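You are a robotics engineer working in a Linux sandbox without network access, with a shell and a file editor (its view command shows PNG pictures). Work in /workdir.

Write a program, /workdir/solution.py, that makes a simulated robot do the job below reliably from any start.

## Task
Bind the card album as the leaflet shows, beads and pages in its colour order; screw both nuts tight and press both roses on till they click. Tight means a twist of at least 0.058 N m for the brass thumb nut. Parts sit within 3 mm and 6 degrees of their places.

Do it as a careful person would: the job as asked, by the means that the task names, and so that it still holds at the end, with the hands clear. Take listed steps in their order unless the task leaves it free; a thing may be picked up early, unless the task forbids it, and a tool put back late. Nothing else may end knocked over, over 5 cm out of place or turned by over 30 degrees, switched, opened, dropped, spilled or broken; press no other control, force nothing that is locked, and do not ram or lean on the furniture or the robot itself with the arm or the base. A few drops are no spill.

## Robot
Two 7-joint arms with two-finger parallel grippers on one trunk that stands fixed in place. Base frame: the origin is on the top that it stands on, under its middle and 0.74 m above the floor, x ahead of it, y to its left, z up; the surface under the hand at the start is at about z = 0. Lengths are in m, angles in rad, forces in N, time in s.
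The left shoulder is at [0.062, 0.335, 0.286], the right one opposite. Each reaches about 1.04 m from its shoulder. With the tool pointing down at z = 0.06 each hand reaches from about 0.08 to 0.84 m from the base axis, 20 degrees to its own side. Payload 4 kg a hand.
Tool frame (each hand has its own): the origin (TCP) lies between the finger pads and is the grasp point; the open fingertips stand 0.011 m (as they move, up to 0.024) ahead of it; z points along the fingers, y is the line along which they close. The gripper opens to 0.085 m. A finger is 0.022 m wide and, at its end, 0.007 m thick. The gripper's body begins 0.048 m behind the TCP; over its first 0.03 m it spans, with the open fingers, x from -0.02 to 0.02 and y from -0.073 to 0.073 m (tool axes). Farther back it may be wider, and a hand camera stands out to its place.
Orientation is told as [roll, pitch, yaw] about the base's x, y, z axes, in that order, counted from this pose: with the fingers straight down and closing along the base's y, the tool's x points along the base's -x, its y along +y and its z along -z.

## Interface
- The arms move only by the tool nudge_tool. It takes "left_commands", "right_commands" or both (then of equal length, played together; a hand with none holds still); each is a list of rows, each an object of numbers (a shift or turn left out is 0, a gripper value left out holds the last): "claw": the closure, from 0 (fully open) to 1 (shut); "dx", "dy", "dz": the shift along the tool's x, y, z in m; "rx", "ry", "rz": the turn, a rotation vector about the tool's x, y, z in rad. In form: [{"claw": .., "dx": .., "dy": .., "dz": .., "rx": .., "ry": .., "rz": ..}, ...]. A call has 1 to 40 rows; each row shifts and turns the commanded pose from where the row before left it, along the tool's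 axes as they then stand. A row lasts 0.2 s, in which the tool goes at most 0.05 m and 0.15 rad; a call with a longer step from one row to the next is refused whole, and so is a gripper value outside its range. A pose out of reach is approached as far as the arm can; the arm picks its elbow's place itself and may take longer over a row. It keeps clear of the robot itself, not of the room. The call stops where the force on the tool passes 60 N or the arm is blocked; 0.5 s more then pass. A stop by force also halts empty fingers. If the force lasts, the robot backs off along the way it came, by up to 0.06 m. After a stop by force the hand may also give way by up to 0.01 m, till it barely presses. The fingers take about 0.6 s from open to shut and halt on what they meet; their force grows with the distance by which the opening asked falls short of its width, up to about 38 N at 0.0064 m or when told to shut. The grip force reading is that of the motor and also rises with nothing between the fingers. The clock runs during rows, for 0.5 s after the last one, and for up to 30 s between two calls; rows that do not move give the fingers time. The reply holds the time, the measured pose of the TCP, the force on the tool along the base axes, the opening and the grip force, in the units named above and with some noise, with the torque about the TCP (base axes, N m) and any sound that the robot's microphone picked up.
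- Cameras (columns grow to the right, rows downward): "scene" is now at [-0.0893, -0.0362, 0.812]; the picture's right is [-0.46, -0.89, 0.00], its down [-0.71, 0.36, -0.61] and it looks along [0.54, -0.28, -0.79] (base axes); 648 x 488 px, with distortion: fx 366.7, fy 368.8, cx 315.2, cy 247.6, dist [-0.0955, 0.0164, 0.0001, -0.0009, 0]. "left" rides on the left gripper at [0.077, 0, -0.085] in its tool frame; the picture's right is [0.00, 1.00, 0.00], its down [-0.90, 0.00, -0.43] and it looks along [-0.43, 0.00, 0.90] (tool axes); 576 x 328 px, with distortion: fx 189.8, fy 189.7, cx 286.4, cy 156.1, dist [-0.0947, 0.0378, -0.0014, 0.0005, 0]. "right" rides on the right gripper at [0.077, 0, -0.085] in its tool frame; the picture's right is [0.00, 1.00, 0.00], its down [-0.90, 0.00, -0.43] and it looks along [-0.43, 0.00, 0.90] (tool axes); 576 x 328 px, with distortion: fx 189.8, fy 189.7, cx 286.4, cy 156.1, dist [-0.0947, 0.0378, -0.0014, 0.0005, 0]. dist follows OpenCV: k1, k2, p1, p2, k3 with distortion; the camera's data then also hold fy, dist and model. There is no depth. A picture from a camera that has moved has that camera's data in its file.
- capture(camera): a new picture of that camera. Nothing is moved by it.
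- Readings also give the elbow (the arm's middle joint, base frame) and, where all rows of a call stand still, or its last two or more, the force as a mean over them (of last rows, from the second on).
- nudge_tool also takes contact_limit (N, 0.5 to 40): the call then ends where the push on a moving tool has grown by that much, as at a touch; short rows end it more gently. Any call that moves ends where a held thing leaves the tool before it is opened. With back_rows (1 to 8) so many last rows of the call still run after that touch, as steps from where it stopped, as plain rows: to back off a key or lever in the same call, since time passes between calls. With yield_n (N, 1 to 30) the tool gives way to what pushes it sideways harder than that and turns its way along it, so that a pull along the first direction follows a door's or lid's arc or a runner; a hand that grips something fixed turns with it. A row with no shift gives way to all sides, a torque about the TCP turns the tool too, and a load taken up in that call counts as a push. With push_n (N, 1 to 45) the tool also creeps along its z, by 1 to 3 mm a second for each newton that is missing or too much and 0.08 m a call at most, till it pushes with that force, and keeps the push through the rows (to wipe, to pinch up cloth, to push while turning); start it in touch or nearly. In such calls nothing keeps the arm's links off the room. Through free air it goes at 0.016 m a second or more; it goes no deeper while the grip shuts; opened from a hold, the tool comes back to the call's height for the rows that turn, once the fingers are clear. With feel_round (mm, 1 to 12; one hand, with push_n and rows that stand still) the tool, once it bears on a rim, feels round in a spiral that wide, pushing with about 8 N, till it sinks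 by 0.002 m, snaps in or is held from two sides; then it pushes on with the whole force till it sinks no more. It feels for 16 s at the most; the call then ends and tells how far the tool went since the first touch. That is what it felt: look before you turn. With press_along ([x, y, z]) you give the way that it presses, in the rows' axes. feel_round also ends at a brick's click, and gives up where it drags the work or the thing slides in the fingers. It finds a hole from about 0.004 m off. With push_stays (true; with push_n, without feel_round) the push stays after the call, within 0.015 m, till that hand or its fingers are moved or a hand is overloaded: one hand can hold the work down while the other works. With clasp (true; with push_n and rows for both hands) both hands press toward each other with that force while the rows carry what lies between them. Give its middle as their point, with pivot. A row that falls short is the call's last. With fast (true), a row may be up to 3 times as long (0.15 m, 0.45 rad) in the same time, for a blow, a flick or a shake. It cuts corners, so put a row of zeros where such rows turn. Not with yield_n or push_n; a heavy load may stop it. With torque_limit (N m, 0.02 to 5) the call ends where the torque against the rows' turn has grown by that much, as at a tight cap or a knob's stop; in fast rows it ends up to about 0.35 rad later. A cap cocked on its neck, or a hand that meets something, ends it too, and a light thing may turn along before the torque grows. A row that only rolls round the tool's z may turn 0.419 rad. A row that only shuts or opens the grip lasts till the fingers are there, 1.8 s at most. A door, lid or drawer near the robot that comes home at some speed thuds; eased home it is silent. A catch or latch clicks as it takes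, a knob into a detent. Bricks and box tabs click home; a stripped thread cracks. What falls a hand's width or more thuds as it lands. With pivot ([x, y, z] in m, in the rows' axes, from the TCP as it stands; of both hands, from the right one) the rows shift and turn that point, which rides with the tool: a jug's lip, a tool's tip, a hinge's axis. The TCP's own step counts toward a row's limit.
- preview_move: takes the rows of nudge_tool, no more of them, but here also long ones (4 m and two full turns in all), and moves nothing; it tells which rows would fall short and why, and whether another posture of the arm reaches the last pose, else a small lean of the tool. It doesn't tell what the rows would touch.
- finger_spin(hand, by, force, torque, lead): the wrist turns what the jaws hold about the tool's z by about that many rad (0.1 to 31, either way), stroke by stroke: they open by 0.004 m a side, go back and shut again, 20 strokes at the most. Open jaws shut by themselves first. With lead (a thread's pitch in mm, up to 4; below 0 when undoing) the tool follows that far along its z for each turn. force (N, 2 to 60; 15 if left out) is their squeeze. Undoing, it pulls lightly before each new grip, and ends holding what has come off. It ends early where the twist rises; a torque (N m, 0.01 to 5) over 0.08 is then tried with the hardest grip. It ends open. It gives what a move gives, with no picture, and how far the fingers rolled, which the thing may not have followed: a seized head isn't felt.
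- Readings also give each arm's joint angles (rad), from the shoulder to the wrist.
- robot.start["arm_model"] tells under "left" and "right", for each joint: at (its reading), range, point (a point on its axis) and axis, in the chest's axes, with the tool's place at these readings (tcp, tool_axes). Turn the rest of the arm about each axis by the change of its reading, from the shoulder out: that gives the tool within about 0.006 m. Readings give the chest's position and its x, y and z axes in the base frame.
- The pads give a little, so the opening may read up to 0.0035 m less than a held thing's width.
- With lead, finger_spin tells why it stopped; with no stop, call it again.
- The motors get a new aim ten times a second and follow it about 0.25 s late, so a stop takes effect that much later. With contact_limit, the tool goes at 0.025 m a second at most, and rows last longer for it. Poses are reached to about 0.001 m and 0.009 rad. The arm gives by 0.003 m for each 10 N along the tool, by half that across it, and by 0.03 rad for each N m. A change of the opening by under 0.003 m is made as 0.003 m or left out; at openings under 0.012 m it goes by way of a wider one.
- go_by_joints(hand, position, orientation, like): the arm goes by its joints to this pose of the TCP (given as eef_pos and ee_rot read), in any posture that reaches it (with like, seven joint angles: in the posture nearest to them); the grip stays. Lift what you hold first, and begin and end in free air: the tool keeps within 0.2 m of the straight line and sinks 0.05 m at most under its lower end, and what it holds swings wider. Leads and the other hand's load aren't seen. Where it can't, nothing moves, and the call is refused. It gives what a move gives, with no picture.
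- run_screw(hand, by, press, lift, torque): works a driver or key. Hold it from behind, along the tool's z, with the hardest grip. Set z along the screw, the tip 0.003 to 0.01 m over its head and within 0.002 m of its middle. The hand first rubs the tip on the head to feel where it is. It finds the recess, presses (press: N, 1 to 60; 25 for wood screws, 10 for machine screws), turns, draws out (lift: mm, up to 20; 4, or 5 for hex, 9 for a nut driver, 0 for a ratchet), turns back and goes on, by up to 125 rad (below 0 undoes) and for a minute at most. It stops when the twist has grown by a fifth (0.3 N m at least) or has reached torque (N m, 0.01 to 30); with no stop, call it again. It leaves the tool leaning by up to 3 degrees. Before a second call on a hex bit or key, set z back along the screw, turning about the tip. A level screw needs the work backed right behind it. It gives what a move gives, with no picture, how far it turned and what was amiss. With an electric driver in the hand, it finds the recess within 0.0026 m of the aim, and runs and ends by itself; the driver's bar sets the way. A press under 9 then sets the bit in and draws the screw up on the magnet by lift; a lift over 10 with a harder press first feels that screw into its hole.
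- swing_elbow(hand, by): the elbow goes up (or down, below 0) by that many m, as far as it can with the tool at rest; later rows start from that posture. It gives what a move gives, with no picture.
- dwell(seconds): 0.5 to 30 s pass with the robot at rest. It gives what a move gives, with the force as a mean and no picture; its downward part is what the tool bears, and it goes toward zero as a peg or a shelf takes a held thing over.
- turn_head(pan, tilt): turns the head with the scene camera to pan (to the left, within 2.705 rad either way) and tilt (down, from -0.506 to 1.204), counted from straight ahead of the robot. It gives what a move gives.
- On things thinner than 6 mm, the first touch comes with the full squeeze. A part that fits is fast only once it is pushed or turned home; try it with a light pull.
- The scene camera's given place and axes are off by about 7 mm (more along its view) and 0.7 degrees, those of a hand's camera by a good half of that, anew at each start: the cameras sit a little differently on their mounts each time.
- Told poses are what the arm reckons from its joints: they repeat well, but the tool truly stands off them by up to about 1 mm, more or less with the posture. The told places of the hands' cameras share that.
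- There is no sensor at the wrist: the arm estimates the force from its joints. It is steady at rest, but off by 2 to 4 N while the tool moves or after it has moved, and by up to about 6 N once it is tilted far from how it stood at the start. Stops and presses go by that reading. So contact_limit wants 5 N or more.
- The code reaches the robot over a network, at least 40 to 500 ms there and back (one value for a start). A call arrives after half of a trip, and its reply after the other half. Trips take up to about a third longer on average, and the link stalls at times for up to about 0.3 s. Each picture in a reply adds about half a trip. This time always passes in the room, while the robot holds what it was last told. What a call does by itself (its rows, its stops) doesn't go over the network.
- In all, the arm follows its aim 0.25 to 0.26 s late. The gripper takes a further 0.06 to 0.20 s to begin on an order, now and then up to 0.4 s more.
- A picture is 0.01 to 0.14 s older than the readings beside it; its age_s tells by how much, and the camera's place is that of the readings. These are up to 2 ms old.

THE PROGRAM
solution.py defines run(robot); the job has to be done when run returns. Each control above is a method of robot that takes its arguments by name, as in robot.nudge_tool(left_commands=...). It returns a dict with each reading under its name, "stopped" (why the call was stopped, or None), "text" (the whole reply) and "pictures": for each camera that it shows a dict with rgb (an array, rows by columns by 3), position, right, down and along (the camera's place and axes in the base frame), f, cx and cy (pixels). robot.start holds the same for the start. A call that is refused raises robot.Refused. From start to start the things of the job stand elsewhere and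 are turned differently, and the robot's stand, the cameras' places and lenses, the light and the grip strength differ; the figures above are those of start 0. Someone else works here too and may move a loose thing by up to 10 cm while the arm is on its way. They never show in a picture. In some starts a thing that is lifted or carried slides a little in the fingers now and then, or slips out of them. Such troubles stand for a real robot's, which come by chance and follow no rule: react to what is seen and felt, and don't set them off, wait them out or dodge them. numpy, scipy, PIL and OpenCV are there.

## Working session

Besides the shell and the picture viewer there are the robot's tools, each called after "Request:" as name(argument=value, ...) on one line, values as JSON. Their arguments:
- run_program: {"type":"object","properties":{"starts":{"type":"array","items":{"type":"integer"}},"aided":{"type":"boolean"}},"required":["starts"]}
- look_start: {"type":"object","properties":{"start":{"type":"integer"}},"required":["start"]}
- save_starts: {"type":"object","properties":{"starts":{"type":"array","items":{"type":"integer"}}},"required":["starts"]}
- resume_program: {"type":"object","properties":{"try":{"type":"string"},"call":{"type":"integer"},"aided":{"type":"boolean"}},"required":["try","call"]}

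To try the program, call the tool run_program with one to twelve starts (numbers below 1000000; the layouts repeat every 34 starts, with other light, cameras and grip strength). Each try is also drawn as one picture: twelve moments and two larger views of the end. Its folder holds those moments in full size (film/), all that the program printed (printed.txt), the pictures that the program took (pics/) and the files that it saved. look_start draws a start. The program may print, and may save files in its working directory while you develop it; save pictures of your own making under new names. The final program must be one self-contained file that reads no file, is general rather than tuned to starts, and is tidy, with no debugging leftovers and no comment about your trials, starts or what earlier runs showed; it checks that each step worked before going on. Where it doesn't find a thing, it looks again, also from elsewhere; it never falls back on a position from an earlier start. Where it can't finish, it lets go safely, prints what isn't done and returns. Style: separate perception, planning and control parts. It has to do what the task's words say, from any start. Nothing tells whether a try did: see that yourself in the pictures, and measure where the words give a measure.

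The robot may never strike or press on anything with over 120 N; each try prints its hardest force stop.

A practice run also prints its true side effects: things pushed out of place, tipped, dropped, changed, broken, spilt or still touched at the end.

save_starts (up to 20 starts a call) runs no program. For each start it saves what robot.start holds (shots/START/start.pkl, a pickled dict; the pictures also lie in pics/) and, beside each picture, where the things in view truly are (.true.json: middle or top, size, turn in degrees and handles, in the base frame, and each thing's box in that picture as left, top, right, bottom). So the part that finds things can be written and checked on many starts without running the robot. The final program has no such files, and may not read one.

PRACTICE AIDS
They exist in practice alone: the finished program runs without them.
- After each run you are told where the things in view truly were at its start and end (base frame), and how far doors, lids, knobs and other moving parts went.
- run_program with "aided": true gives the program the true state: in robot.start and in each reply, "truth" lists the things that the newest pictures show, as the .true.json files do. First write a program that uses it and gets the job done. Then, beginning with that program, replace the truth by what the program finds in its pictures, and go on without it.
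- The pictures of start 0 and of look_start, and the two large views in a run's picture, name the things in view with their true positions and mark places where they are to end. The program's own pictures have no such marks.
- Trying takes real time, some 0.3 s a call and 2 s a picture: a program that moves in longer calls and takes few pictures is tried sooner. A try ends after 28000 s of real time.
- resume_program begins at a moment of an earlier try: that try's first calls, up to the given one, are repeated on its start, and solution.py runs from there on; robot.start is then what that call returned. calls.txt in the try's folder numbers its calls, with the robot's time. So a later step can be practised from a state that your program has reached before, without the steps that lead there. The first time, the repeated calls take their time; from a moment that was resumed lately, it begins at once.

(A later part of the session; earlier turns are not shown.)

```bash
cd /workdir; ls; wc -l src/*; cat build.py; cat footer.py
```

```text
ba.py
boards.pkl
build.py
cal.pkl
data.pkl
dev.py
e1.py
ed.py
exp1.py
exp2.py
exp3.py
exp4.py
exp5.py
exp6.py
feat.pkl
fitik.py
footer.py
geo.py
geomeas.py
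kin.py
last.sh
lib0.py
lib1.py
mkdata.py
pics
replay.py
runs
shots
solution.py
src
start0
stats.py
t1.py
t2.py
t3.py
t4.py
t5.py
t6.py
v
  111 src/a_base.py
  152 src/b_shapes.py
  147 src/c_view.py
  172 src/d_boards.py
  192 src/e_parts.py
  140 src/f_scene.py
   85 src/g_kinematics.py
  206 src/h_planner.py
  110 src/i_hand.py
  431 src/j_job.py
 1746 total
import glob,sys,pickle,base64,zlib,re
a=sys.argv[1:]
s=''.join(open(f).read() for f in sorted(glob.glob('/workdir/src/[a-z]_*.py')))
if 'final' not in a:
    s+=open('/workdir/footer.py').read()
    for x in a:
        if x.endswith('.py'): s+=open(x).read()
        if ':' in x:
            run,c=x.split(':'); st=pickle.load(open(f'/workdir/runs/{run}/dev.pkl','rb'))['states'][int(c)]
            s+='RESUME = %r\n'%base64.b64encode(zlib.compress(pickle.dumps(st)))
open('/workdir/solution.py','w').write(s); compile(s,'s','exec')


# ---- development harness
import pickle, time, traceback, base64, zlib
np.set_printoptions(precision=2, suppress=True, linewidth=200)
_LOG = []; _F = []; _N = [0]; _T = [0.0]; _VIEWS = []
def _fmt(w):
    if isinstance(w, (float, np.floating)): return '%.3f' % w
    if isinstance(w, np.ndarray) and np.abs(w).max() < 1 and len(w) == 3 and np.abs(w*1000-np.round(w*1000)).max() >= 0: return np.array2string(w, precision=4)
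    return str(w)
def note(*words):
    _F[0].write('c%d p%d t%.0f ' % (_N[0], len(_VIEWS) - 1, _T[0]) + ' '.join(map(_fmt, words)) + '\n'); _F[0].flush()
class _Spy:
    def __init__(s, r): s.r = r; s.start = r.start; s.Refused = r.Refused
    def __getattr__(s, name):
        def f(**k):
            if _T[0] > LIMIT[0] + LIMIT[1]: raise RuntimeError('dev time limit')
            r = getattr(s.r, name)(**k); _N[0] += 1; _T[0] = r.get('t', _T[0])
            _LOG.append((_N[0], name, {a: (len(b) if 'commands' in a else b) for a, b in k.items()}, {a: b for a, b in r.items() if a not in ('pictures', 'arm_model')}))
            if r.get('stopped'): note('  stop:', name, r['stopped'][:70], r['right_eef_pos'], r['right_wrist_force'])
            return r
        return f
_look = Hand.look
def _spylook(self):
    v = _look(self)
    _VIEWS.append(dict(png=cv2.imencode('.png', np.round(v.rgb/self.gains).astype('u1'))[1], focal=v.focal, middle=v.middle, dist=v.distortion, told=(v.told.p, v.told.R), tool=(v.tool.p, v.tool.R), opening=self.opening, call=_N[0]))
    return v
Hand.look = _spylook
def _enc(o):
    if isinstance(o, (Pose, Thing, Album, Table, Scene, Kinematics)): return ('@', type(o).__name__, {k: _enc(v) for k, v in o.__dict__.items()})
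    if isinstance(o, list): return [_enc(x) for x in o]
    return o
def _dec(o):
    if isinstance(o, tuple) and len(o) == 3 and isinstance(o[0], str) and o[0] == '@':
        x = object.__new__(globals()[o[1]]); x.__dict__.update({k: _dec(v) for k, v in o[2].items()}); return x
    if isinstance(o, list): return [_dec(x) for x in o]
    return o
_STATES = {}
def _snap(b):
    _STATES[_N[0]] = dict(scene=_enc(b.scene), kin=_enc(b.kinematics), mount=b.hand.mount, gains=b.hand.gains, steps=list(getattr(b, 'steps', [])), held=_enc(b.held), command=_enc(b.hand.command), call=_N[0], pics=len(_VIEWS))
_add = Binder.add
def _spyadd(self, *a):
    LIMIT[0] = _T[0]; _snap(self); note('=====', *a); _dump(self); return _add(self, *a)
Binder.add = _spyadd
def _dump(b): pickle.dump(dict(log=_LOG, views=_VIEWS, states=_STATES, mount=b.hand.mount, gains=b.hand.gains), open('dev.pkl', 'wb'))
_run = run; _BS = []
_init = Handler.__init__
def _spyinit(self, robot): _BS.append(self); _init(self, robot)
Handler.__init__ = _spyinit
def run(robot):
    _F.append(open('notes.txt', 'w')); t = time.process_time(); robot = _Spy(robot); LIMIT[0] = _T[0] = robot.start['t']
    try:
        if RESUME:
            st = pickle.loads(zlib.decompress(base64.b64decode(RESUME))); b = object.__new__(Binder); _BS.append(b); _N[0] = st['call']
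            b.robot = robot; b.hand = Hand(robot, 'right'); b.hand.mount = st['mount']; b.hand.gains = st['gains']; b.hand.command = _dec(st['command']); b.kinematics = _dec(st['kin']); b.scene = _dec(st['scene'])
            b.planner = Planner(b.kinematics, b.scene); b.held = _dec(st['held']); b.steps = st['steps']
            (EXPERIMENT or Binder.work)(b)
        elif EXPERIMENT: EXPERIMENT(Binder(robot))
        else: _run(robot)
    except Exception:
        note(traceback.format_exc()); print(traceback.format_exc()[-80:])
    note('end; cpu', time.process_time() - t); _snap(_BS[0]); _dump(_BS[0])
LIMIT = [0, 170]; RESUME = None; EXPERIMENT = None
```

```bash
cd /workdir; cat src/j_job.py
```

```text
# ======================================================================================
# Control: the job
# ======================================================================================

GRIP_LIFT = 0.0006  # a thing rises by so much as the fingers squeeze it
LEFT_HAND_REST = np.array([0.40, 0.13, 0.53])
SURVEY = [Pose(np.array(place), tool_axes(np.radians(yaw), lean)) for *place, yaw, lean in (
    (0.25, -0.19, 0.20, 0, 0), (0.41, -0.2, 0.17, 0, 0), (0.57, -0.2, 0.17, 0, 0), (0.55, -0.17, 0.15, -90, 0),
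    (0.79, -0.2, 0.17, -179, 0.35), (0.66, -0.2, 0.17, -179, 0), (0.50, -0.2, 0.17, -179, 0))]


class GaveUp(Exception):
    pass


def note(*words):
    pass


class Handler:
    """Looks for the loose things, takes them and sets them down."""

    def __init__(self, robot):
        self.robot, self.hand = robot, Hand(robot, "right")
        self.kinematics = Kinematics(robot.start, "right")
        self.scene = self.planner = self.held = None

    def make_ready(self):
        """Takes the left hand out of the way, and brings the right elbow outward."""
        left = Hand(self.robot, "left")
        left.move(Pose(LEFT_HAND_REST, left.command.R))
        self.hand.take_posture(SURVEY[0], self.kinematics.inverse(SURVEY[0], USUAL_POSTURE, SWIVEL))

    def explore(self):
        """Calibrates the camera, finds the things and reads the leaflet; returns its order."""
        views = []
        for pose in SURVEY:
            self.hand.move(pose)
            views.append(self.hand.look())
        self.hand.gains = colour_gains(views)
        for view in views:
            view.rgb *= self.hand.gains
        sightings = [(view, board) for view in views for board in find_boards(view)]
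        self.hand.mount = calibrate_mount(sightings)
        boards = distinct([Thing(board.kind, view.camera @ view.told.inverse() @ board.pose,
                                 board.score - steepness(view, board.middle)) for view, board in sightings], 0.05)
        for view in views:
            view.remount(self.hand.mount)
        for board in boards:
            board.pose = fit_pose([view for view, seen in sightings if nearest(boards, seen.middle) is board], board.shape,
                                  Pose.level(*board.pose.p[:2], MAT_TOP, board.pose.yaw),
                                  slack(0.003, 0.0002, 0.002, 0.02), (3, 2, 1.5))
        table = find_table(views, boards)
        back = next(board for board in boards if board.kind == "back cover")
        boards.remove(back)
        for x, y, z in ((0, -0.12, 0.19), (0.05, -0.14, 0.2), (-0.05, -0.12, 0.18)):
            self.hand.move(Pose(np.array([table.mat.p[0] + x, y, z]), tool_axes(-np.pi / 2, 1.2)))
            view = self.hand.look()
            leaflet, score = find_leaflet(view, table)
            order = read_leaflet(view, leaflet) if score > 0.25 else None
            note("leaflet", score, order)
            if order:
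                break
        else:
            raise GaveUp("the leaflet could not be read")
        self.scene = Scene(table, leaflet, Album(Pose.level(*back.pose.p[:2], MAT_TOP, back.pose.yaw)), boards)
        self.planner = Planner(self.kinematics, self.scene)
        for view in views:
            self.scene.notice(view)
        return order

    def search(self):
        """Looks over the whole mat again, each time from a little elsewhere."""
        note("search")
        self.straighten()
        shift = np.random.default_rng().uniform(-1, 1, 3) * [0.02, 0.05, 0.0]
        for pose in SURVEY:
            if self.travel(pose.shifted(shift), FULL_OPENING):
                view = self.hand.look()
                self.scene.notice_boards(view, search=True)
                self.scene.notice(view)

    def route(self, goal):
        load = self.held.pose(underside(self.held.shape)) if self.held else np.zeros((0, 3))
        return self.planner.route(self.hand.command, self.hand.joints, goal, load)

    def travel(self, goal, opening=None):
        """Goes to the goal by way of the travelling height; returns whether it got there."""
        route = self.route(goal)
        if route is None or self.hand.follow(route[0], opening):
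            return False
        error = goal.inverse() @ self.hand.pose
        if np.linalg.norm(error.p) > 0.003 or np.linalg.norm(rotation_vector(error.R)) > 0.02:
            note("fell short", error.p * 1e3, rotation_vector(error.R), self.hand.joints, route[1])
        return np.linalg.norm(error.p) < 0.005 and np.linalg.norm(rotation_vector(error.R)) < 0.05

    def straighten(self):
        """Brings the arm back to its usual posture if the elbow has wandered or the wrist has flipped."""
        hand = self.hand
        if hand.joints[5] < 0 or abs(self.kinematics.swivel(hand.joints) - SWIVEL) > 0.7:
            note("straighten", hand.joints, self.kinematics.swivel(hand.joints))
            if not self.travel(Pose(HUB, tool_axes(lean_and_yaw(hand.pose.R)[1])), FULL_OPENING):
                hand.rise(HUB[2])
            all(hand.take_posture(self.kinematics.forward(joints)[0], joints)
                for joints in self.planner.way_back(hand.joints))
            note("straightened", hand.joints, self.kinematics.swivel(hand.joints))

    def first_grasp(self, thing, yaws=YAWS, leans=LEANS):
        """The best grasp that the arm can get to, and its lean."""
        grasps = self.planner.grasps(thing, yaws, leans, self.scene.album.pose.yaw)
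        return next((grasp for grasp in grasps[:25] if self.route(grasp[0])), (None, None))

    def go_to_see(self, thing, grasp):
        """Brings the camera near the thing, if it can with the hand turned as for the grasp."""
        upward = 0.2 if isinstance(thing.shape, Board) else 0.1
        yaw = lean_and_yaw((grasp or self.hand.pose).R)[1]
        yaws = sorted(YAWS[::3], key=lambda other: abs(wrap(other - yaw)))
        choices = ([grasp.R] if grasp else []) + [tool_axes(yaw, lean) for lean in (0.0, 0.35, 0.7) for yaw in yaws]
        poses = (viewpoint(axes, thing.middle, height, upward) for axes in choices for height in (TRAVEL_HEIGHT, 0.17))
        relief, points = Relief(self.scene, []), hand_points(FULL_OPENING)
        return any(self.travel(pose, FULL_OPENING) for pose in poses
                   if self.kinematics.reaches(pose.p, pose.R) and relief.clearance(pose(points)) > 0.015)

    def examine(self, thing, grasp):
        """Looks closely at a thing; returns it as it lies, or None if it is not there."""
        if not self.go_to_see(thing, grasp):
            return None
        view = self.hand.look()
        self.scene.notice(view)
        seen = nearest([other for other in self.scene.loose if isinstance(other.shape, type(thing.shape))],
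                       thing.middle, 0.02)
        if seen is None:
            return None
        if isinstance(seen.shape, Round):
            fit = fit_part(view, seen, self.scene.table)
        else:
            pose = fit_pose([view], seen.shape, seen.pose, slack(0.003, 0.001, 0.03, 0.03))
            fit = Thing(seen.kind, pose, support([view], seen.shape, pose))
        note("examined", fit.kind, fit.pose.p, np.degrees(fit.pose.tilt), fit.score)
        seen.kind, seen.pose = fit.kind, fit.pose
        return seen if seen.kind == thing.kind else None

    def take(self, thing, grasp):
        """Grips the thing and lifts it; returns whether it is in the hand."""
        hand, shape = self.hand, thing.shape
        above = 0.022 * Z
        if not self.travel(grasp.shifted(above), jaw_opening(shape)):
            return False
        view = hand.look()
        pose = fit_pose([view], shape, thing.pose, slack(0.002, 0.0002, 0, 0.02 * isinstance(shape, Board)), (3, 2, 1.5))
        shift = Thing(thing.kind, pose).handle[1].p - thing.handle[1].p
        note("hover", shift * 1e3, support([view], shape, pose), view.outline(shape, pose)[3])
        kind = thing.kind
        if shape is BEAD:
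            thing.kind = name_bead(view, pose)
        if support([view], shape, pose) < 0.3 or np.linalg.norm(shift) > 0.004 or thing.kind != kind:
            hand.rise(TRAVEL_HEIGHT)
            return False
        grasp = grasp.shifted(shift * [1, 1, 0])
        hand.follow(line(hand.command, grasp, step=0.004), rest=0, contact_limit=TOUCH)
        in_hand = hand.pose.inverse() @ pose.shifted(GRIP_LIFT * Z)
        if hand.pose.p[2] < grasp.p[2] + 0.003:
            hand.set_opening(0.0)
            if self.grips(thing):
                self.held = centred(Thing(thing.kind, in_hand))
                note("gripped", hand.opening, self.held.pose.p * 1e3, in_hand.p * 1e3)
                self.scene.loose.remove(thing)
                hand.rise(TRAVEL_HEIGHT)
                return self.still_holds()
            hand.set_opening(jaw_opening(shape))
        hand.rise(TRAVEL_HEIGHT)
        return False

    def grips(self, thing):
        handle = thing.handle[0]
        return handle.shoulder - 0.004 < self.hand.opening < np.hypot(2 * handle.radius, handle.height) + 0.001

    def still_holds(self):
        """Whether the thing is still in the hand; if not, it is looked for."""
        if self.held and not self.grips(self.held):
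            note("lost", self.held.kind, self.hand.pose.p)
            self.held = None
            self.search()
        return self.held is not None

    def set_down(self, lean, reserved=()):
        """Puts the held thing on a free place of the mat, as near to flat as the lean allows."""
        hand, held = self.hand, self.held
        lean = best_landing(held, held.pose.R[:, 2], lean)[0]
        parkings = self.planner.parkings(held, held.pose, lean, hand.command, reserved)
        parking = next((pose for pose in itertools.islice(parkings, 200)
                        if self.planner.is_easy_to_take(Thing(held.kind, pose @ held.pose)) and self.route(pose)), None)
        if parking is None:
            raise GaveUp(f"there is no room to set down the {held.kind}")
        arrived = self.travel(parking.shifted(0.014 * Z))
        if self.still_holds() and arrived:
            hand.lower_gently(parking.p[2] - 0.001)
            self.release()
            pose = parking @ held.pose
            if isinstance(held.shape, Round):
                pose = Pose.level(*Thing(held.kind, pose).middle[:2], MAT_TOP)
            self.scene.loose.append(Thing(held.kind, pose, 0.0))

    def release(self):
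        self.hand.set_opening(jaw_opening(self.held.shape) - 0.003)
        self.held = None
        self.hand.rise(TRAVEL_HEIGHT)

    def make_room(self, board, in_hand, lean):
        """Moves small parts aside if the board could not be set down anywhere; returns whether it did."""
        lean, start = best_landing(board, in_hand.R[:, 2], lean)[0], self.hand.command
        if next(self.planner.parkings(board, in_hand, lean, start), None):
            return False
        parts = [thing for thing in self.scene.loose if isinstance(thing.shape, Round)]
        places = [Thing(board.kind, pose @ in_hand) for pose in
                  self.planner.parkings(board, in_hand, lean, start, ignoring=parts)]

        def in_the_way(place):
            return [part for part in parts
                    if outside_rectangle(place.pose.inverse()(part.middle), BOARD_HALF) < part.shape.radius + 0.008]

        if not places:
            raise GaveUp(f"there is no room to set down the {board.kind}")
        place = min(places, key=lambda place: len(in_the_way(place)))
        for part in in_the_way(place):
            part = self.examine(part, self.first_grasp(part)[0])
            if part:
                self.bring_near(part, [place])
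        return True

    def bring_near(self, thing, reserved=()):
        """Takes a thing however it can be taken, and sets it down where it is easier to take."""
        grasp, lean = self.first_grasp(thing)
        if grasp is None or isinstance(thing.shape, Board) and self.make_room(thing, grasp.inverse() @ thing.pose, lean):
            return
        note("bring near", thing.kind, np.degrees(lean_and_yaw(grasp.R)[1]), np.degrees(lean))
        if self.take(thing, grasp):
            self.set_down(lean, reserved)

    def is_ready(self, thing):
        """Whether it lies flat on the mat."""
        return thing.pose.R[2, 2] > np.cos(0.04) and self.scene.table.off_mat(thing.middle) < -0.003

    def fetch(self, kind, spins):
        """Takes a thing of this kind from straight above; a board with the hand at one of these angles to it."""
        tried, searches = [], 0
        while len(tried) < 14 and searches < 3:
            self.straighten()
            tries = {thing: sum(np.linalg.norm(thing.middle - place) < 0.02 for place in tried)
                     for thing in self.scene.loose if thing.kind == kind}
            if min(tries.values(), default=np.inf) >= 2 * (searches + 1):
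                searches += 1
                self.search()
                continue
            thing = min(tries, key=lambda thing: np.linalg.norm(thing.middle - self.scene.album.pose.p)
                        + 0.2 * (not self.is_ready(thing)) + 10 * self.scene.table.off_mat(thing.middle).clip(0) + tries[thing])
            tried.append(thing.middle)
            thing = self.examine(thing, self.upright_grasp(thing, spins) or self.first_grasp(thing)[0])
            grasp = thing and self.upright_grasp(thing, spins)
            if thing and not grasp:
                self.bring_near(thing)
            elif thing and self.take(thing, grasp):
                return
        raise GaveUp(f"no {kind} could be taken")

    def upright_grasp(self, thing, spins):
        if not self.is_ready(thing):
            return None
        if isinstance(thing.shape, Round):
            return self.first_grasp(thing, YAWS, [0.0])[0]
        grasps = (self.first_grasp(thing, [thing.pose.yaw + spin], [0.0])[0] for spin in spins)
        return next((grasp for grasp in grasps if grasp), None)


class Binder(Handler):
    """Puts the album together."""

    def spins(self):
        """The angles to the album at which the hand can work over it, the squarest first."""
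        album = self.scene.album
        return [spin for spin in SPINS if all(
            self.route(Pose(album.pose(place + 0.05 * Z), tool_axes(album.pose.yaw + spin + more)))
            for place, more in ((POSTS[0], 0.08), (POSTS[1], -0.08)))]

    def inspect(self, spin):
        """Looks at the album from over its button; returns the picture and the uppermost board."""
        album = self.scene.album
        for height in (TRAVEL_HEIGHT, TRAVEL_HEIGHT, 0.26, TRAVEL_HEIGHT, 0.3, TRAVEL_HEIGHT):
            before = album.pose
            over = Pose(before(BUTTON), tool_axes(before.yaw + spin)).at_height(height)
            if self.travel(over, FULL_OPENING):
                view = self.hand.look()
                top = album.locate(view)
                note("album", (album.pose.p - before.p) * 1e3, wrap(album.pose.yaw - before.yaw) * 1e3, top and (
                    (album.pose @ album.top().pose).inverse() @ top.pose).p * 1e3, top and top.pose.tilt,
                    support([view], album.posts(), album.pose))
                if top and height == TRAVEL_HEIGHT and np.linalg.norm(album.pose.p - before.p) < 0.01:
                    return view, top
        raise GaveUp("the album could not be found")

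    def measure_held(self, view):
        """Finds how the thing sits in the fingers; returns whether it sits well enough to go on."""
        held = self.held
        fit = fit_held(view, held)
        note("held", (fit.pose.p - held.pose.p) * 1e3, rotation_vector(fit.pose.R @ held.pose.R.T) * 1e3, fit.score)
        if fit.score > (0.6 if isinstance(held.shape, Board) else 0.25):
            held.pose = fit.pose
            return held.pose.tilt < 0.2
        return False

    def over_seat(self, seat, height, spin):
        """The tool's pose that holds the thing level over its seat, at this height in the album."""
        album, held = self.scene.album, self.held
        goal = album.pose @ seat.at_height(height)
        if isinstance(held.shape, Board):
            return goal @ held.pose.inverse()
        axes = tool_axes(album.pose.yaw + spin)
        axes = turn_onto(axes @ held.pose.R[:, 2], Z) @ axes
        return Pose(goal.p - axes @ held.pose.p, axes)

    def hover(self, seat, height, spin):
        """Brings the held thing beside its pins and looks; returns the picture if the thing sits well."""
        shape = self.held.shape
        aside = self.scene.album.pose.R @ X * (0.022 if isinstance(shape, Board) else shape.radius)
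        arrived = self.travel(self.over_seat(seat, height, spin).shifted(aside))
        view = self.hand.look() if self.still_holds() and arrived else None
        return view if view and self.measure_held(view) else None

    def line_up(self, seat, tip, spin):
        """Brings the held thing just over pins whose tips are at this height; returns whether it is there."""
        hand, album, board = self.hand, self.scene.album, isinstance(self.held.shape, Board)
        view = self.hover(seat, tip + 0.008, spin)
        if view is None:
            return False
        before = album.pose(POSTS)
        view.hide(Thing(self.held.kind, view.tool @ self.held.pose).bodies(0.0005) + album.caps())
        score = album.refine(view, Stud(seat.p) if self.held.kind == "rose" else album.posts())
        note("posts", score, ((album.pose(POSTS) - before) @ album.pose.R)[:, :2].ravel() * 1e3)
        if score < 0.35:
            return False
        goal = self.over_seat(seat, tip + 0.003, spin)
        hand.approach(goal, self.held.pose(POSTS if board else np.zeros((1, 3))))
        note("lined up", (hand.pose.p - goal.p) * 1e3, rotation_vector(hand.pose.R @ goal.R.T) * 1e3)
        return True

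    def sink_to(self, depth, seat, spin):
        """Lowers the held thing this far past the posts' tips; returns whether it went."""
        hand = self.hand
        went = hand.press_down(self.over_seat(seat, POST_TOP - depth, spin).p[2], TOUCH)
        if went and isinstance(self.held.shape, Board):
            self.measure_held(hand.look())
            holes = (hand.pose @ self.held.pose)(POSTS)[:, 2] - MAT_TOP - POST_TOP
            note("holes", holes * 1e3)
            return holes.max() < 0.004 - depth
        return went

    def thread(self, seat, spin):
        """Slides the held bead or board down the posts; returns whether it has reached its seat."""
        if not self.sink_to(0.0065, seat, spin):
            note("missed the tips", (self.hand.pose.p - self.over_seat(seat, POST_TOP, spin).p) * 1e3)
            return False
        step = self.over_seat(seat, POST_TOP - THREAD_LENGTH, spin).p[2]
        self.hand.circle_down(step + 0.001, step - 0.003)
        if not self.sink_to(min(0.0145, POST_TOP - seat.p[2] + 0.001), seat, spin):
            note("caught on the step", (self.hand.pose.p - self.over_seat(seat, POST_TOP, spin).p) * 1e3)
            return False
        handle = (self.hand.pose @ self.held.pose)(BUTTON * isinstance(self.held.shape, Board))
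        seated = self.hand.pose.p[2] - handle[2] + MAT_TOP + seat.p[2]
        done = self.hand.press_down(seated - 0.001, 8.0)
        note("threaded", done, (self.hand.pose.p[2] - seated) * 1e3, self.hand.read("wrist_force"))
        return done

    def screw(self, seat, spin):
        raise GaveUp("nut")

    def press_on(self, seat, spin):
        raise GaveUp("rose")

    def put_on(self, seat, spin):
        """Fits the held thing to the album and lets go of it; returns whether it did."""
        kind = self.held.kind
        fit = {"nut": self.screw, "rose": self.press_on}.get(kind, self.thread)
        tip = seat.p[2] + STUD_HEIGHT if kind == "rose" else POST_TOP
        if isinstance(self.held.shape, Board) and not self.hover(seat, tip + 0.05, spin):
            return False
        for _ in range(3):
            if not self.line_up(seat, tip, spin):
                break
            if fit(seat, spin):
                self.release()
                return True
            self.hand.rise(TRAVEL_HEIGHT, step=0.008)
        return False

    def add(self, kind, index):
        album = self.scene.album
        for _ in range(5):
            self.straighten()
            spins, seat = self.spins(), album.seat(kind, index)
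            self.fetch(kind, spins)
            placed = self.put_on(seat, spins[0])
            if placed:
                album.fitted.append(Thing(kind, seat))
            elif self.still_holds():
                self.set_down(0.0)
            view, top = self.inspect(spins[0])
            if placed:
                pose = fit_pose([view], SHAPES[kind], album.pose @ seat, slack(0.001, 0.002, 0, 0))
                note("seated", (album.pose.inverse() @ pose).p * 1e3 - seat.p * 1e3, support([view], SHAPES[kind], pose))
                return
        raise GaveUp(f"the {kind} could not be fitted")

    def bind(self):
        self.make_ready()
        order = self.explore()
        self.straighten()
        self.inspect(self.spins()[0])
        self.steps = [(kind, index) for kind in order + ["front cover", "nut", "rose"]
                      for index in range(1 if isinstance(SHAPES[kind], Board) else 2)]
        self.work()

    def work(self):
        while self.steps:
            self.add(*self.steps[0])
            self.steps.pop(0)


def run(robot):
    Binder(robot).bind()
```

```bash
cd /workdir; cat src/i_hand.py; cat exp6.py
```

```text
# ======================================================================================
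# Control: one hand
# ======================================================================================

FULL_OPENING = 0.085
TOUCH = 6.0  # N


class Hand:
    """Moves a hand by rows, and keeps track of the pose that it was told to take."""

    def __init__(self, robot, side):
        self.robot, self.side, self.reading = robot, side, robot.start
        self.command = self.pose
        self.mount, self.gains = np.zeros(6), np.ones(3, np.float32)

    def read(self, name):
        return np.array(self.reading[f"{self.side}_{name}"])

    @property
    def pose(self):
        return Pose(self.read("eef_pos"), Rotation.from_euler("xyz", self.read("ee_rot")).as_matrix() @ TOOL_DOWN)

    @property
    def joints(self):
        return self.read("joint angles")

    @property
    def opening(self):
        return float(self.read("gripper_width"))

    def call(self, control, aim=None, **arguments):
        """Runs a control of the robot; returns why it stopped early, if it did."""
        self.reading = getattr(self.robot, control)(**arguments)
        pose = self.pose
        arrived = aim is not None and not self.reading["stopped"] and (
            np.linalg.norm(aim.p - pose.p) < 0.003 and np.linalg.norm(rotation_vector(aim.R.T @ pose.R)) < 0.02)
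        self.command = aim.shifted(0.3 * (pose.p - aim.p)) if arrived else pose
        return self.reading["stopped"]

    def follow(self, poses, opening=None, rest=1, **options):
        """Goes through the poses, a row each, and then stands still for some rows."""
        poses = list(poses) + [poses[-1] if poses else self.command] * rest
        for first in range(0, len(poses), 40):
            batch, rows = poses[first:first + 40], []
            for before, after in zip([poses[first - 1] if first else self.command] + batch, batch):
                step = before.inverse() @ after
                rows.append(dict(zip(("dx", "dy", "dz", "rx", "ry", "rz"),
                                     np.r_[step.p, rotation_vector(step.R)].tolist())))
            if opening is not None:
                rows[0]["claw"] = float(np.clip(1 - opening / FULL_OPENING, 0, 1))
            stopped = self.call("nudge_tool", batch[-1], **{f"{self.side}_commands": rows}, **options)
            if stopped:
                return stopped
        return None

    def take_posture(self, pose, joints):
        """Goes by the joints to this pose, in the posture nearest to these angles; returns whether it did."""
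        orientation = Rotation.from_matrix(pose.R @ TOOL_DOWN).as_euler("xyz")
        try:
            return not self.call("go_by_joints", pose, hand=self.side, position=pose.p.tolist(),
                                 orientation=orientation.tolist(), like=joints.tolist())
        except self.robot.Refused as refusal:
            note("refused", refusal)
            return False

    def move(self, goal, step=ROW_SHIFT, **options):
        return self.follow(line(self.command, goal, step=step), **options)

    def rise(self, height, **options):
        """Goes straight up or down till the TCP is at this height."""
        return self.move(self.command.shifted(Z * (height - self.pose.p[2])), **options)

    def lower_gently(self, height, force=TOUCH):
        return self.rise(height, step=0.004, rest=0, contact_limit=force)

    def press_down(self, height, force):
        """Goes down to this height, on through stops by force for as long as it gets further."""
        before = np.inf
        while height + 0.0025 < self.pose.p[2] < before - 0.0015:
            before = self.pose.p[2]
            self.lower_gently(height, force)
        return self.pose.p[2] < height + 0.0035

    def circle_down(self, start, end, radius=0.0008):
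        """Goes down between these heights in small circles, so that a bore finds its way over a step."""
        centre, heights = self.command, np.arange(start, end, -0.0002)
        circling = [centre.at_height(height).shifted(radius * turn(Z * 1.1 * row) @ X)
                    for row, height in enumerate(heights)]
        return self.follow(circling + [centre.at_height(end)])

    def approach(self, goal, points=np.zeros((1, 3)), tolerance=0.0007):
        """Comes down to the goal, and again with a better aim if these tool points stand beside their places."""
        aim = goal
        self.move(aim)
        for _ in range(3):
            error = (goal(points) - self.pose(points)) * [1, 1, 0]
            if np.linalg.norm(error, axis=1).max() < tolerance:
                break
            aim = aim.shifted(0.5 * error.mean(0))
            self.follow([aim.shifted(0.005 * Z), aim])

    def set_opening(self, opening):
        self.follow([], opening, rest=2)

    def look(self):
        picture = self.robot.capture(camera=self.side)["pictures"][self.side]
        return View(picture, self.pose, self.opening, self.mount, self.gains)
LIMIT[1]=900
def _extra(h): return {a:b for a,b in h.reading.items() if a not in ('pictures','arm_model','truth','text','t','head pan, tilt') and not a.startswith(('left','right_','chest'))}
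def _txt(h): return [t for t in h.reading['text'].split('\n') if not t.startswith(('left','right','chest','head','t:'))]
def _setup(b):
    b.make_ready(); b.explore(); b.straighten(); b.inspect(b.spins()[0])
def _rose(b,mode):
    h=b.hand; sc=b.scene; cov=[t for t in sc.loose if t.kind=='front cover'][0]; sc.loose.remove(cov); sc.loose.append(Thing('back cover',sc.album.pose))
    al=sc.album=Album(cov.pose,[Thing('front cover',Pose(np.zeros(3)))])
    for idx in (0,1):
        spin=b.spins()[0]; b.fetch('rose',[spin]); seat=al.seat('rose',idx); tip=seat.p[2]+STUD_HEIGHT
        b.line_up(seat,tip,spin); g=b.over_seat(seat,tip,spin); c=h.command
        def dz(): return np.round((h.pose.p-g.p)@al.pose.R*1e3,1).tolist()
        if idx==0:
            for d in ((0,0),(1,0),(-1,0),(0,1),(0,-1),(2,0),(-2,0),(0,2),(0,-2),(3.5,0)):
                h.move(c.shifted(al.pose.R@np.array([*d,0])*1e-3)); st=h.lower_gently(g.p[2]-.008,5); note('TOUCH',d,dz(),bool(st),h.read('wrist_force'),_txt(h)[1:]); h.rise(c.p[2])
            b.line_up(seat,tip,spin); h.lower_gently(g.p[2]-.008,5)
            for f in (6,12,18,25,32,40):
                st=h.follow([],rest=8,push_n=f); note('PUSH',f,dz(),h.read('wrist_force'),_txt(h))
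            b.measure_held(h.look())
        else:
            h.move(c.shifted(al.pose.R@np.array([1.5,1.5,0])*1e-3*mode)); h.lower_gently(g.p[2]-.008,5); note('TOUCH',dz())
            st=h.follow([],rest=10,push_n=35,feel_round=4); note('FEEL',dz(),h.read('wrist_force'),_txt(h),_extra(h))
        h.rise(h.pose.p[2]+.001); b.release(); al.fitted.append(Thing('rose',seat)); v=h.look(); p=fit_pose([v],ROSE,al.pose@seat,slack(.001,.002,0,0)); note('rose at',(al.pose.inverse()@p).p*1e3-seat.p*1e3,support([v],ROSE,p))
def _nut(b,torque,force):
    h=b.hand; al=b.scene.album; spin=b.spins()[0]; b.fetch('nut',[spin]); seat=Pose(POSTS[0]+Z*.068); b.line_up(seat,POST_TOP,spin); z0=b.over_seat(seat,POST_TOP,spin).p[2]
    h.lower_gently(z0-.009,5); note('nut touch',(h.pose.p[2]-z0)*1e3)
    for by in (31,15,15):
        st=h.call('finger_spin',hand='right',by=by,force=force,torque=torque,lead=1.0); note('SPIN',(h.pose.p[2]-z0)*1e3,h.read('ee_rot'),_txt(h),_extra(h)); v=h.look()
        p=fit_pose([v],NUT,v.tool@b.held.pose,slack(.002,.003,0,0),(4,3,2,1.5)); note('  nut z',p.p*1e3)
        if st or h.reading['fingers rolled']<by-.2: break
    b.release(); b.inspect(spin)
def _flip(b):
    h=b.hand
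    for lean,yaw in ((-.52,0),(-.52,-2),(-.52,-4.5)):
        h.move(Pose(np.array([.72,-.2,.15]),tool_axes(yaw,lean)))
    h.move(Pose(np.array([.6,-.2,.15]),tool_axes(0.))); note('joints',h.joints); b.straighten()
    rows=[dict(dx=-.2),dict(dx=-.3),dict(dx=-.2),dict(rz=3.)]; r=b.robot.preview_move(right_commands=rows); note('PREVIEW',{a:c for a,c in r.items() if a!='truth'})
    for kind in ('nut','rose'):
        t=min([t for t in b.scene.loose if t.kind==kind],key=lambda t:np.linalg.norm(t.middle[:2]-[.55,-.25])); t=b.examine(t,b.first_grasp(t)[0]); g,lean=b.first_grasp(t,YAWS,[-.52])
        if g and b.take(t,g):
            held=b.held; pk=next(p for p in b.planner.parkings(held,held.pose,1.01,h.command) if b.route(p)); b.travel(pk.shifted(.014*Z)); h.lower_gently(pk.p[2]-.001); b.release(); m=Thing(kind,pk@held.pose).middle
            for yaw in (0,-1.57,3.14):
                if b.travel(viewpoint(tool_axes(yaw),m),FULL_OPENING): h.look(); note('RIM',kind,m)
def EXPERIMENT(b):
    _setup(b); x=b.robot.start['right_eef_pos']; k=PLAN[min(PLAN,key=lambda q:np.linalg.norm(np.array(q)-x))]; k(b)
PLAN={(0.5264,-0.4499,0.2682):lambda b:_rose(b,1),(0.4732,-0.3555,0.2828):lambda b:_rose(b,0),(0.4432,-0.3147,0.3128):lambda b:_nut(b,.07,15),(0.4461,-0.3101,0.3068):lambda b:_nut(b,.09,8),(0.4747,-0.465,0.3525):_flip,(0.4243,-0.3965,0.3305):lambda b:_rose(b,-1)}
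```

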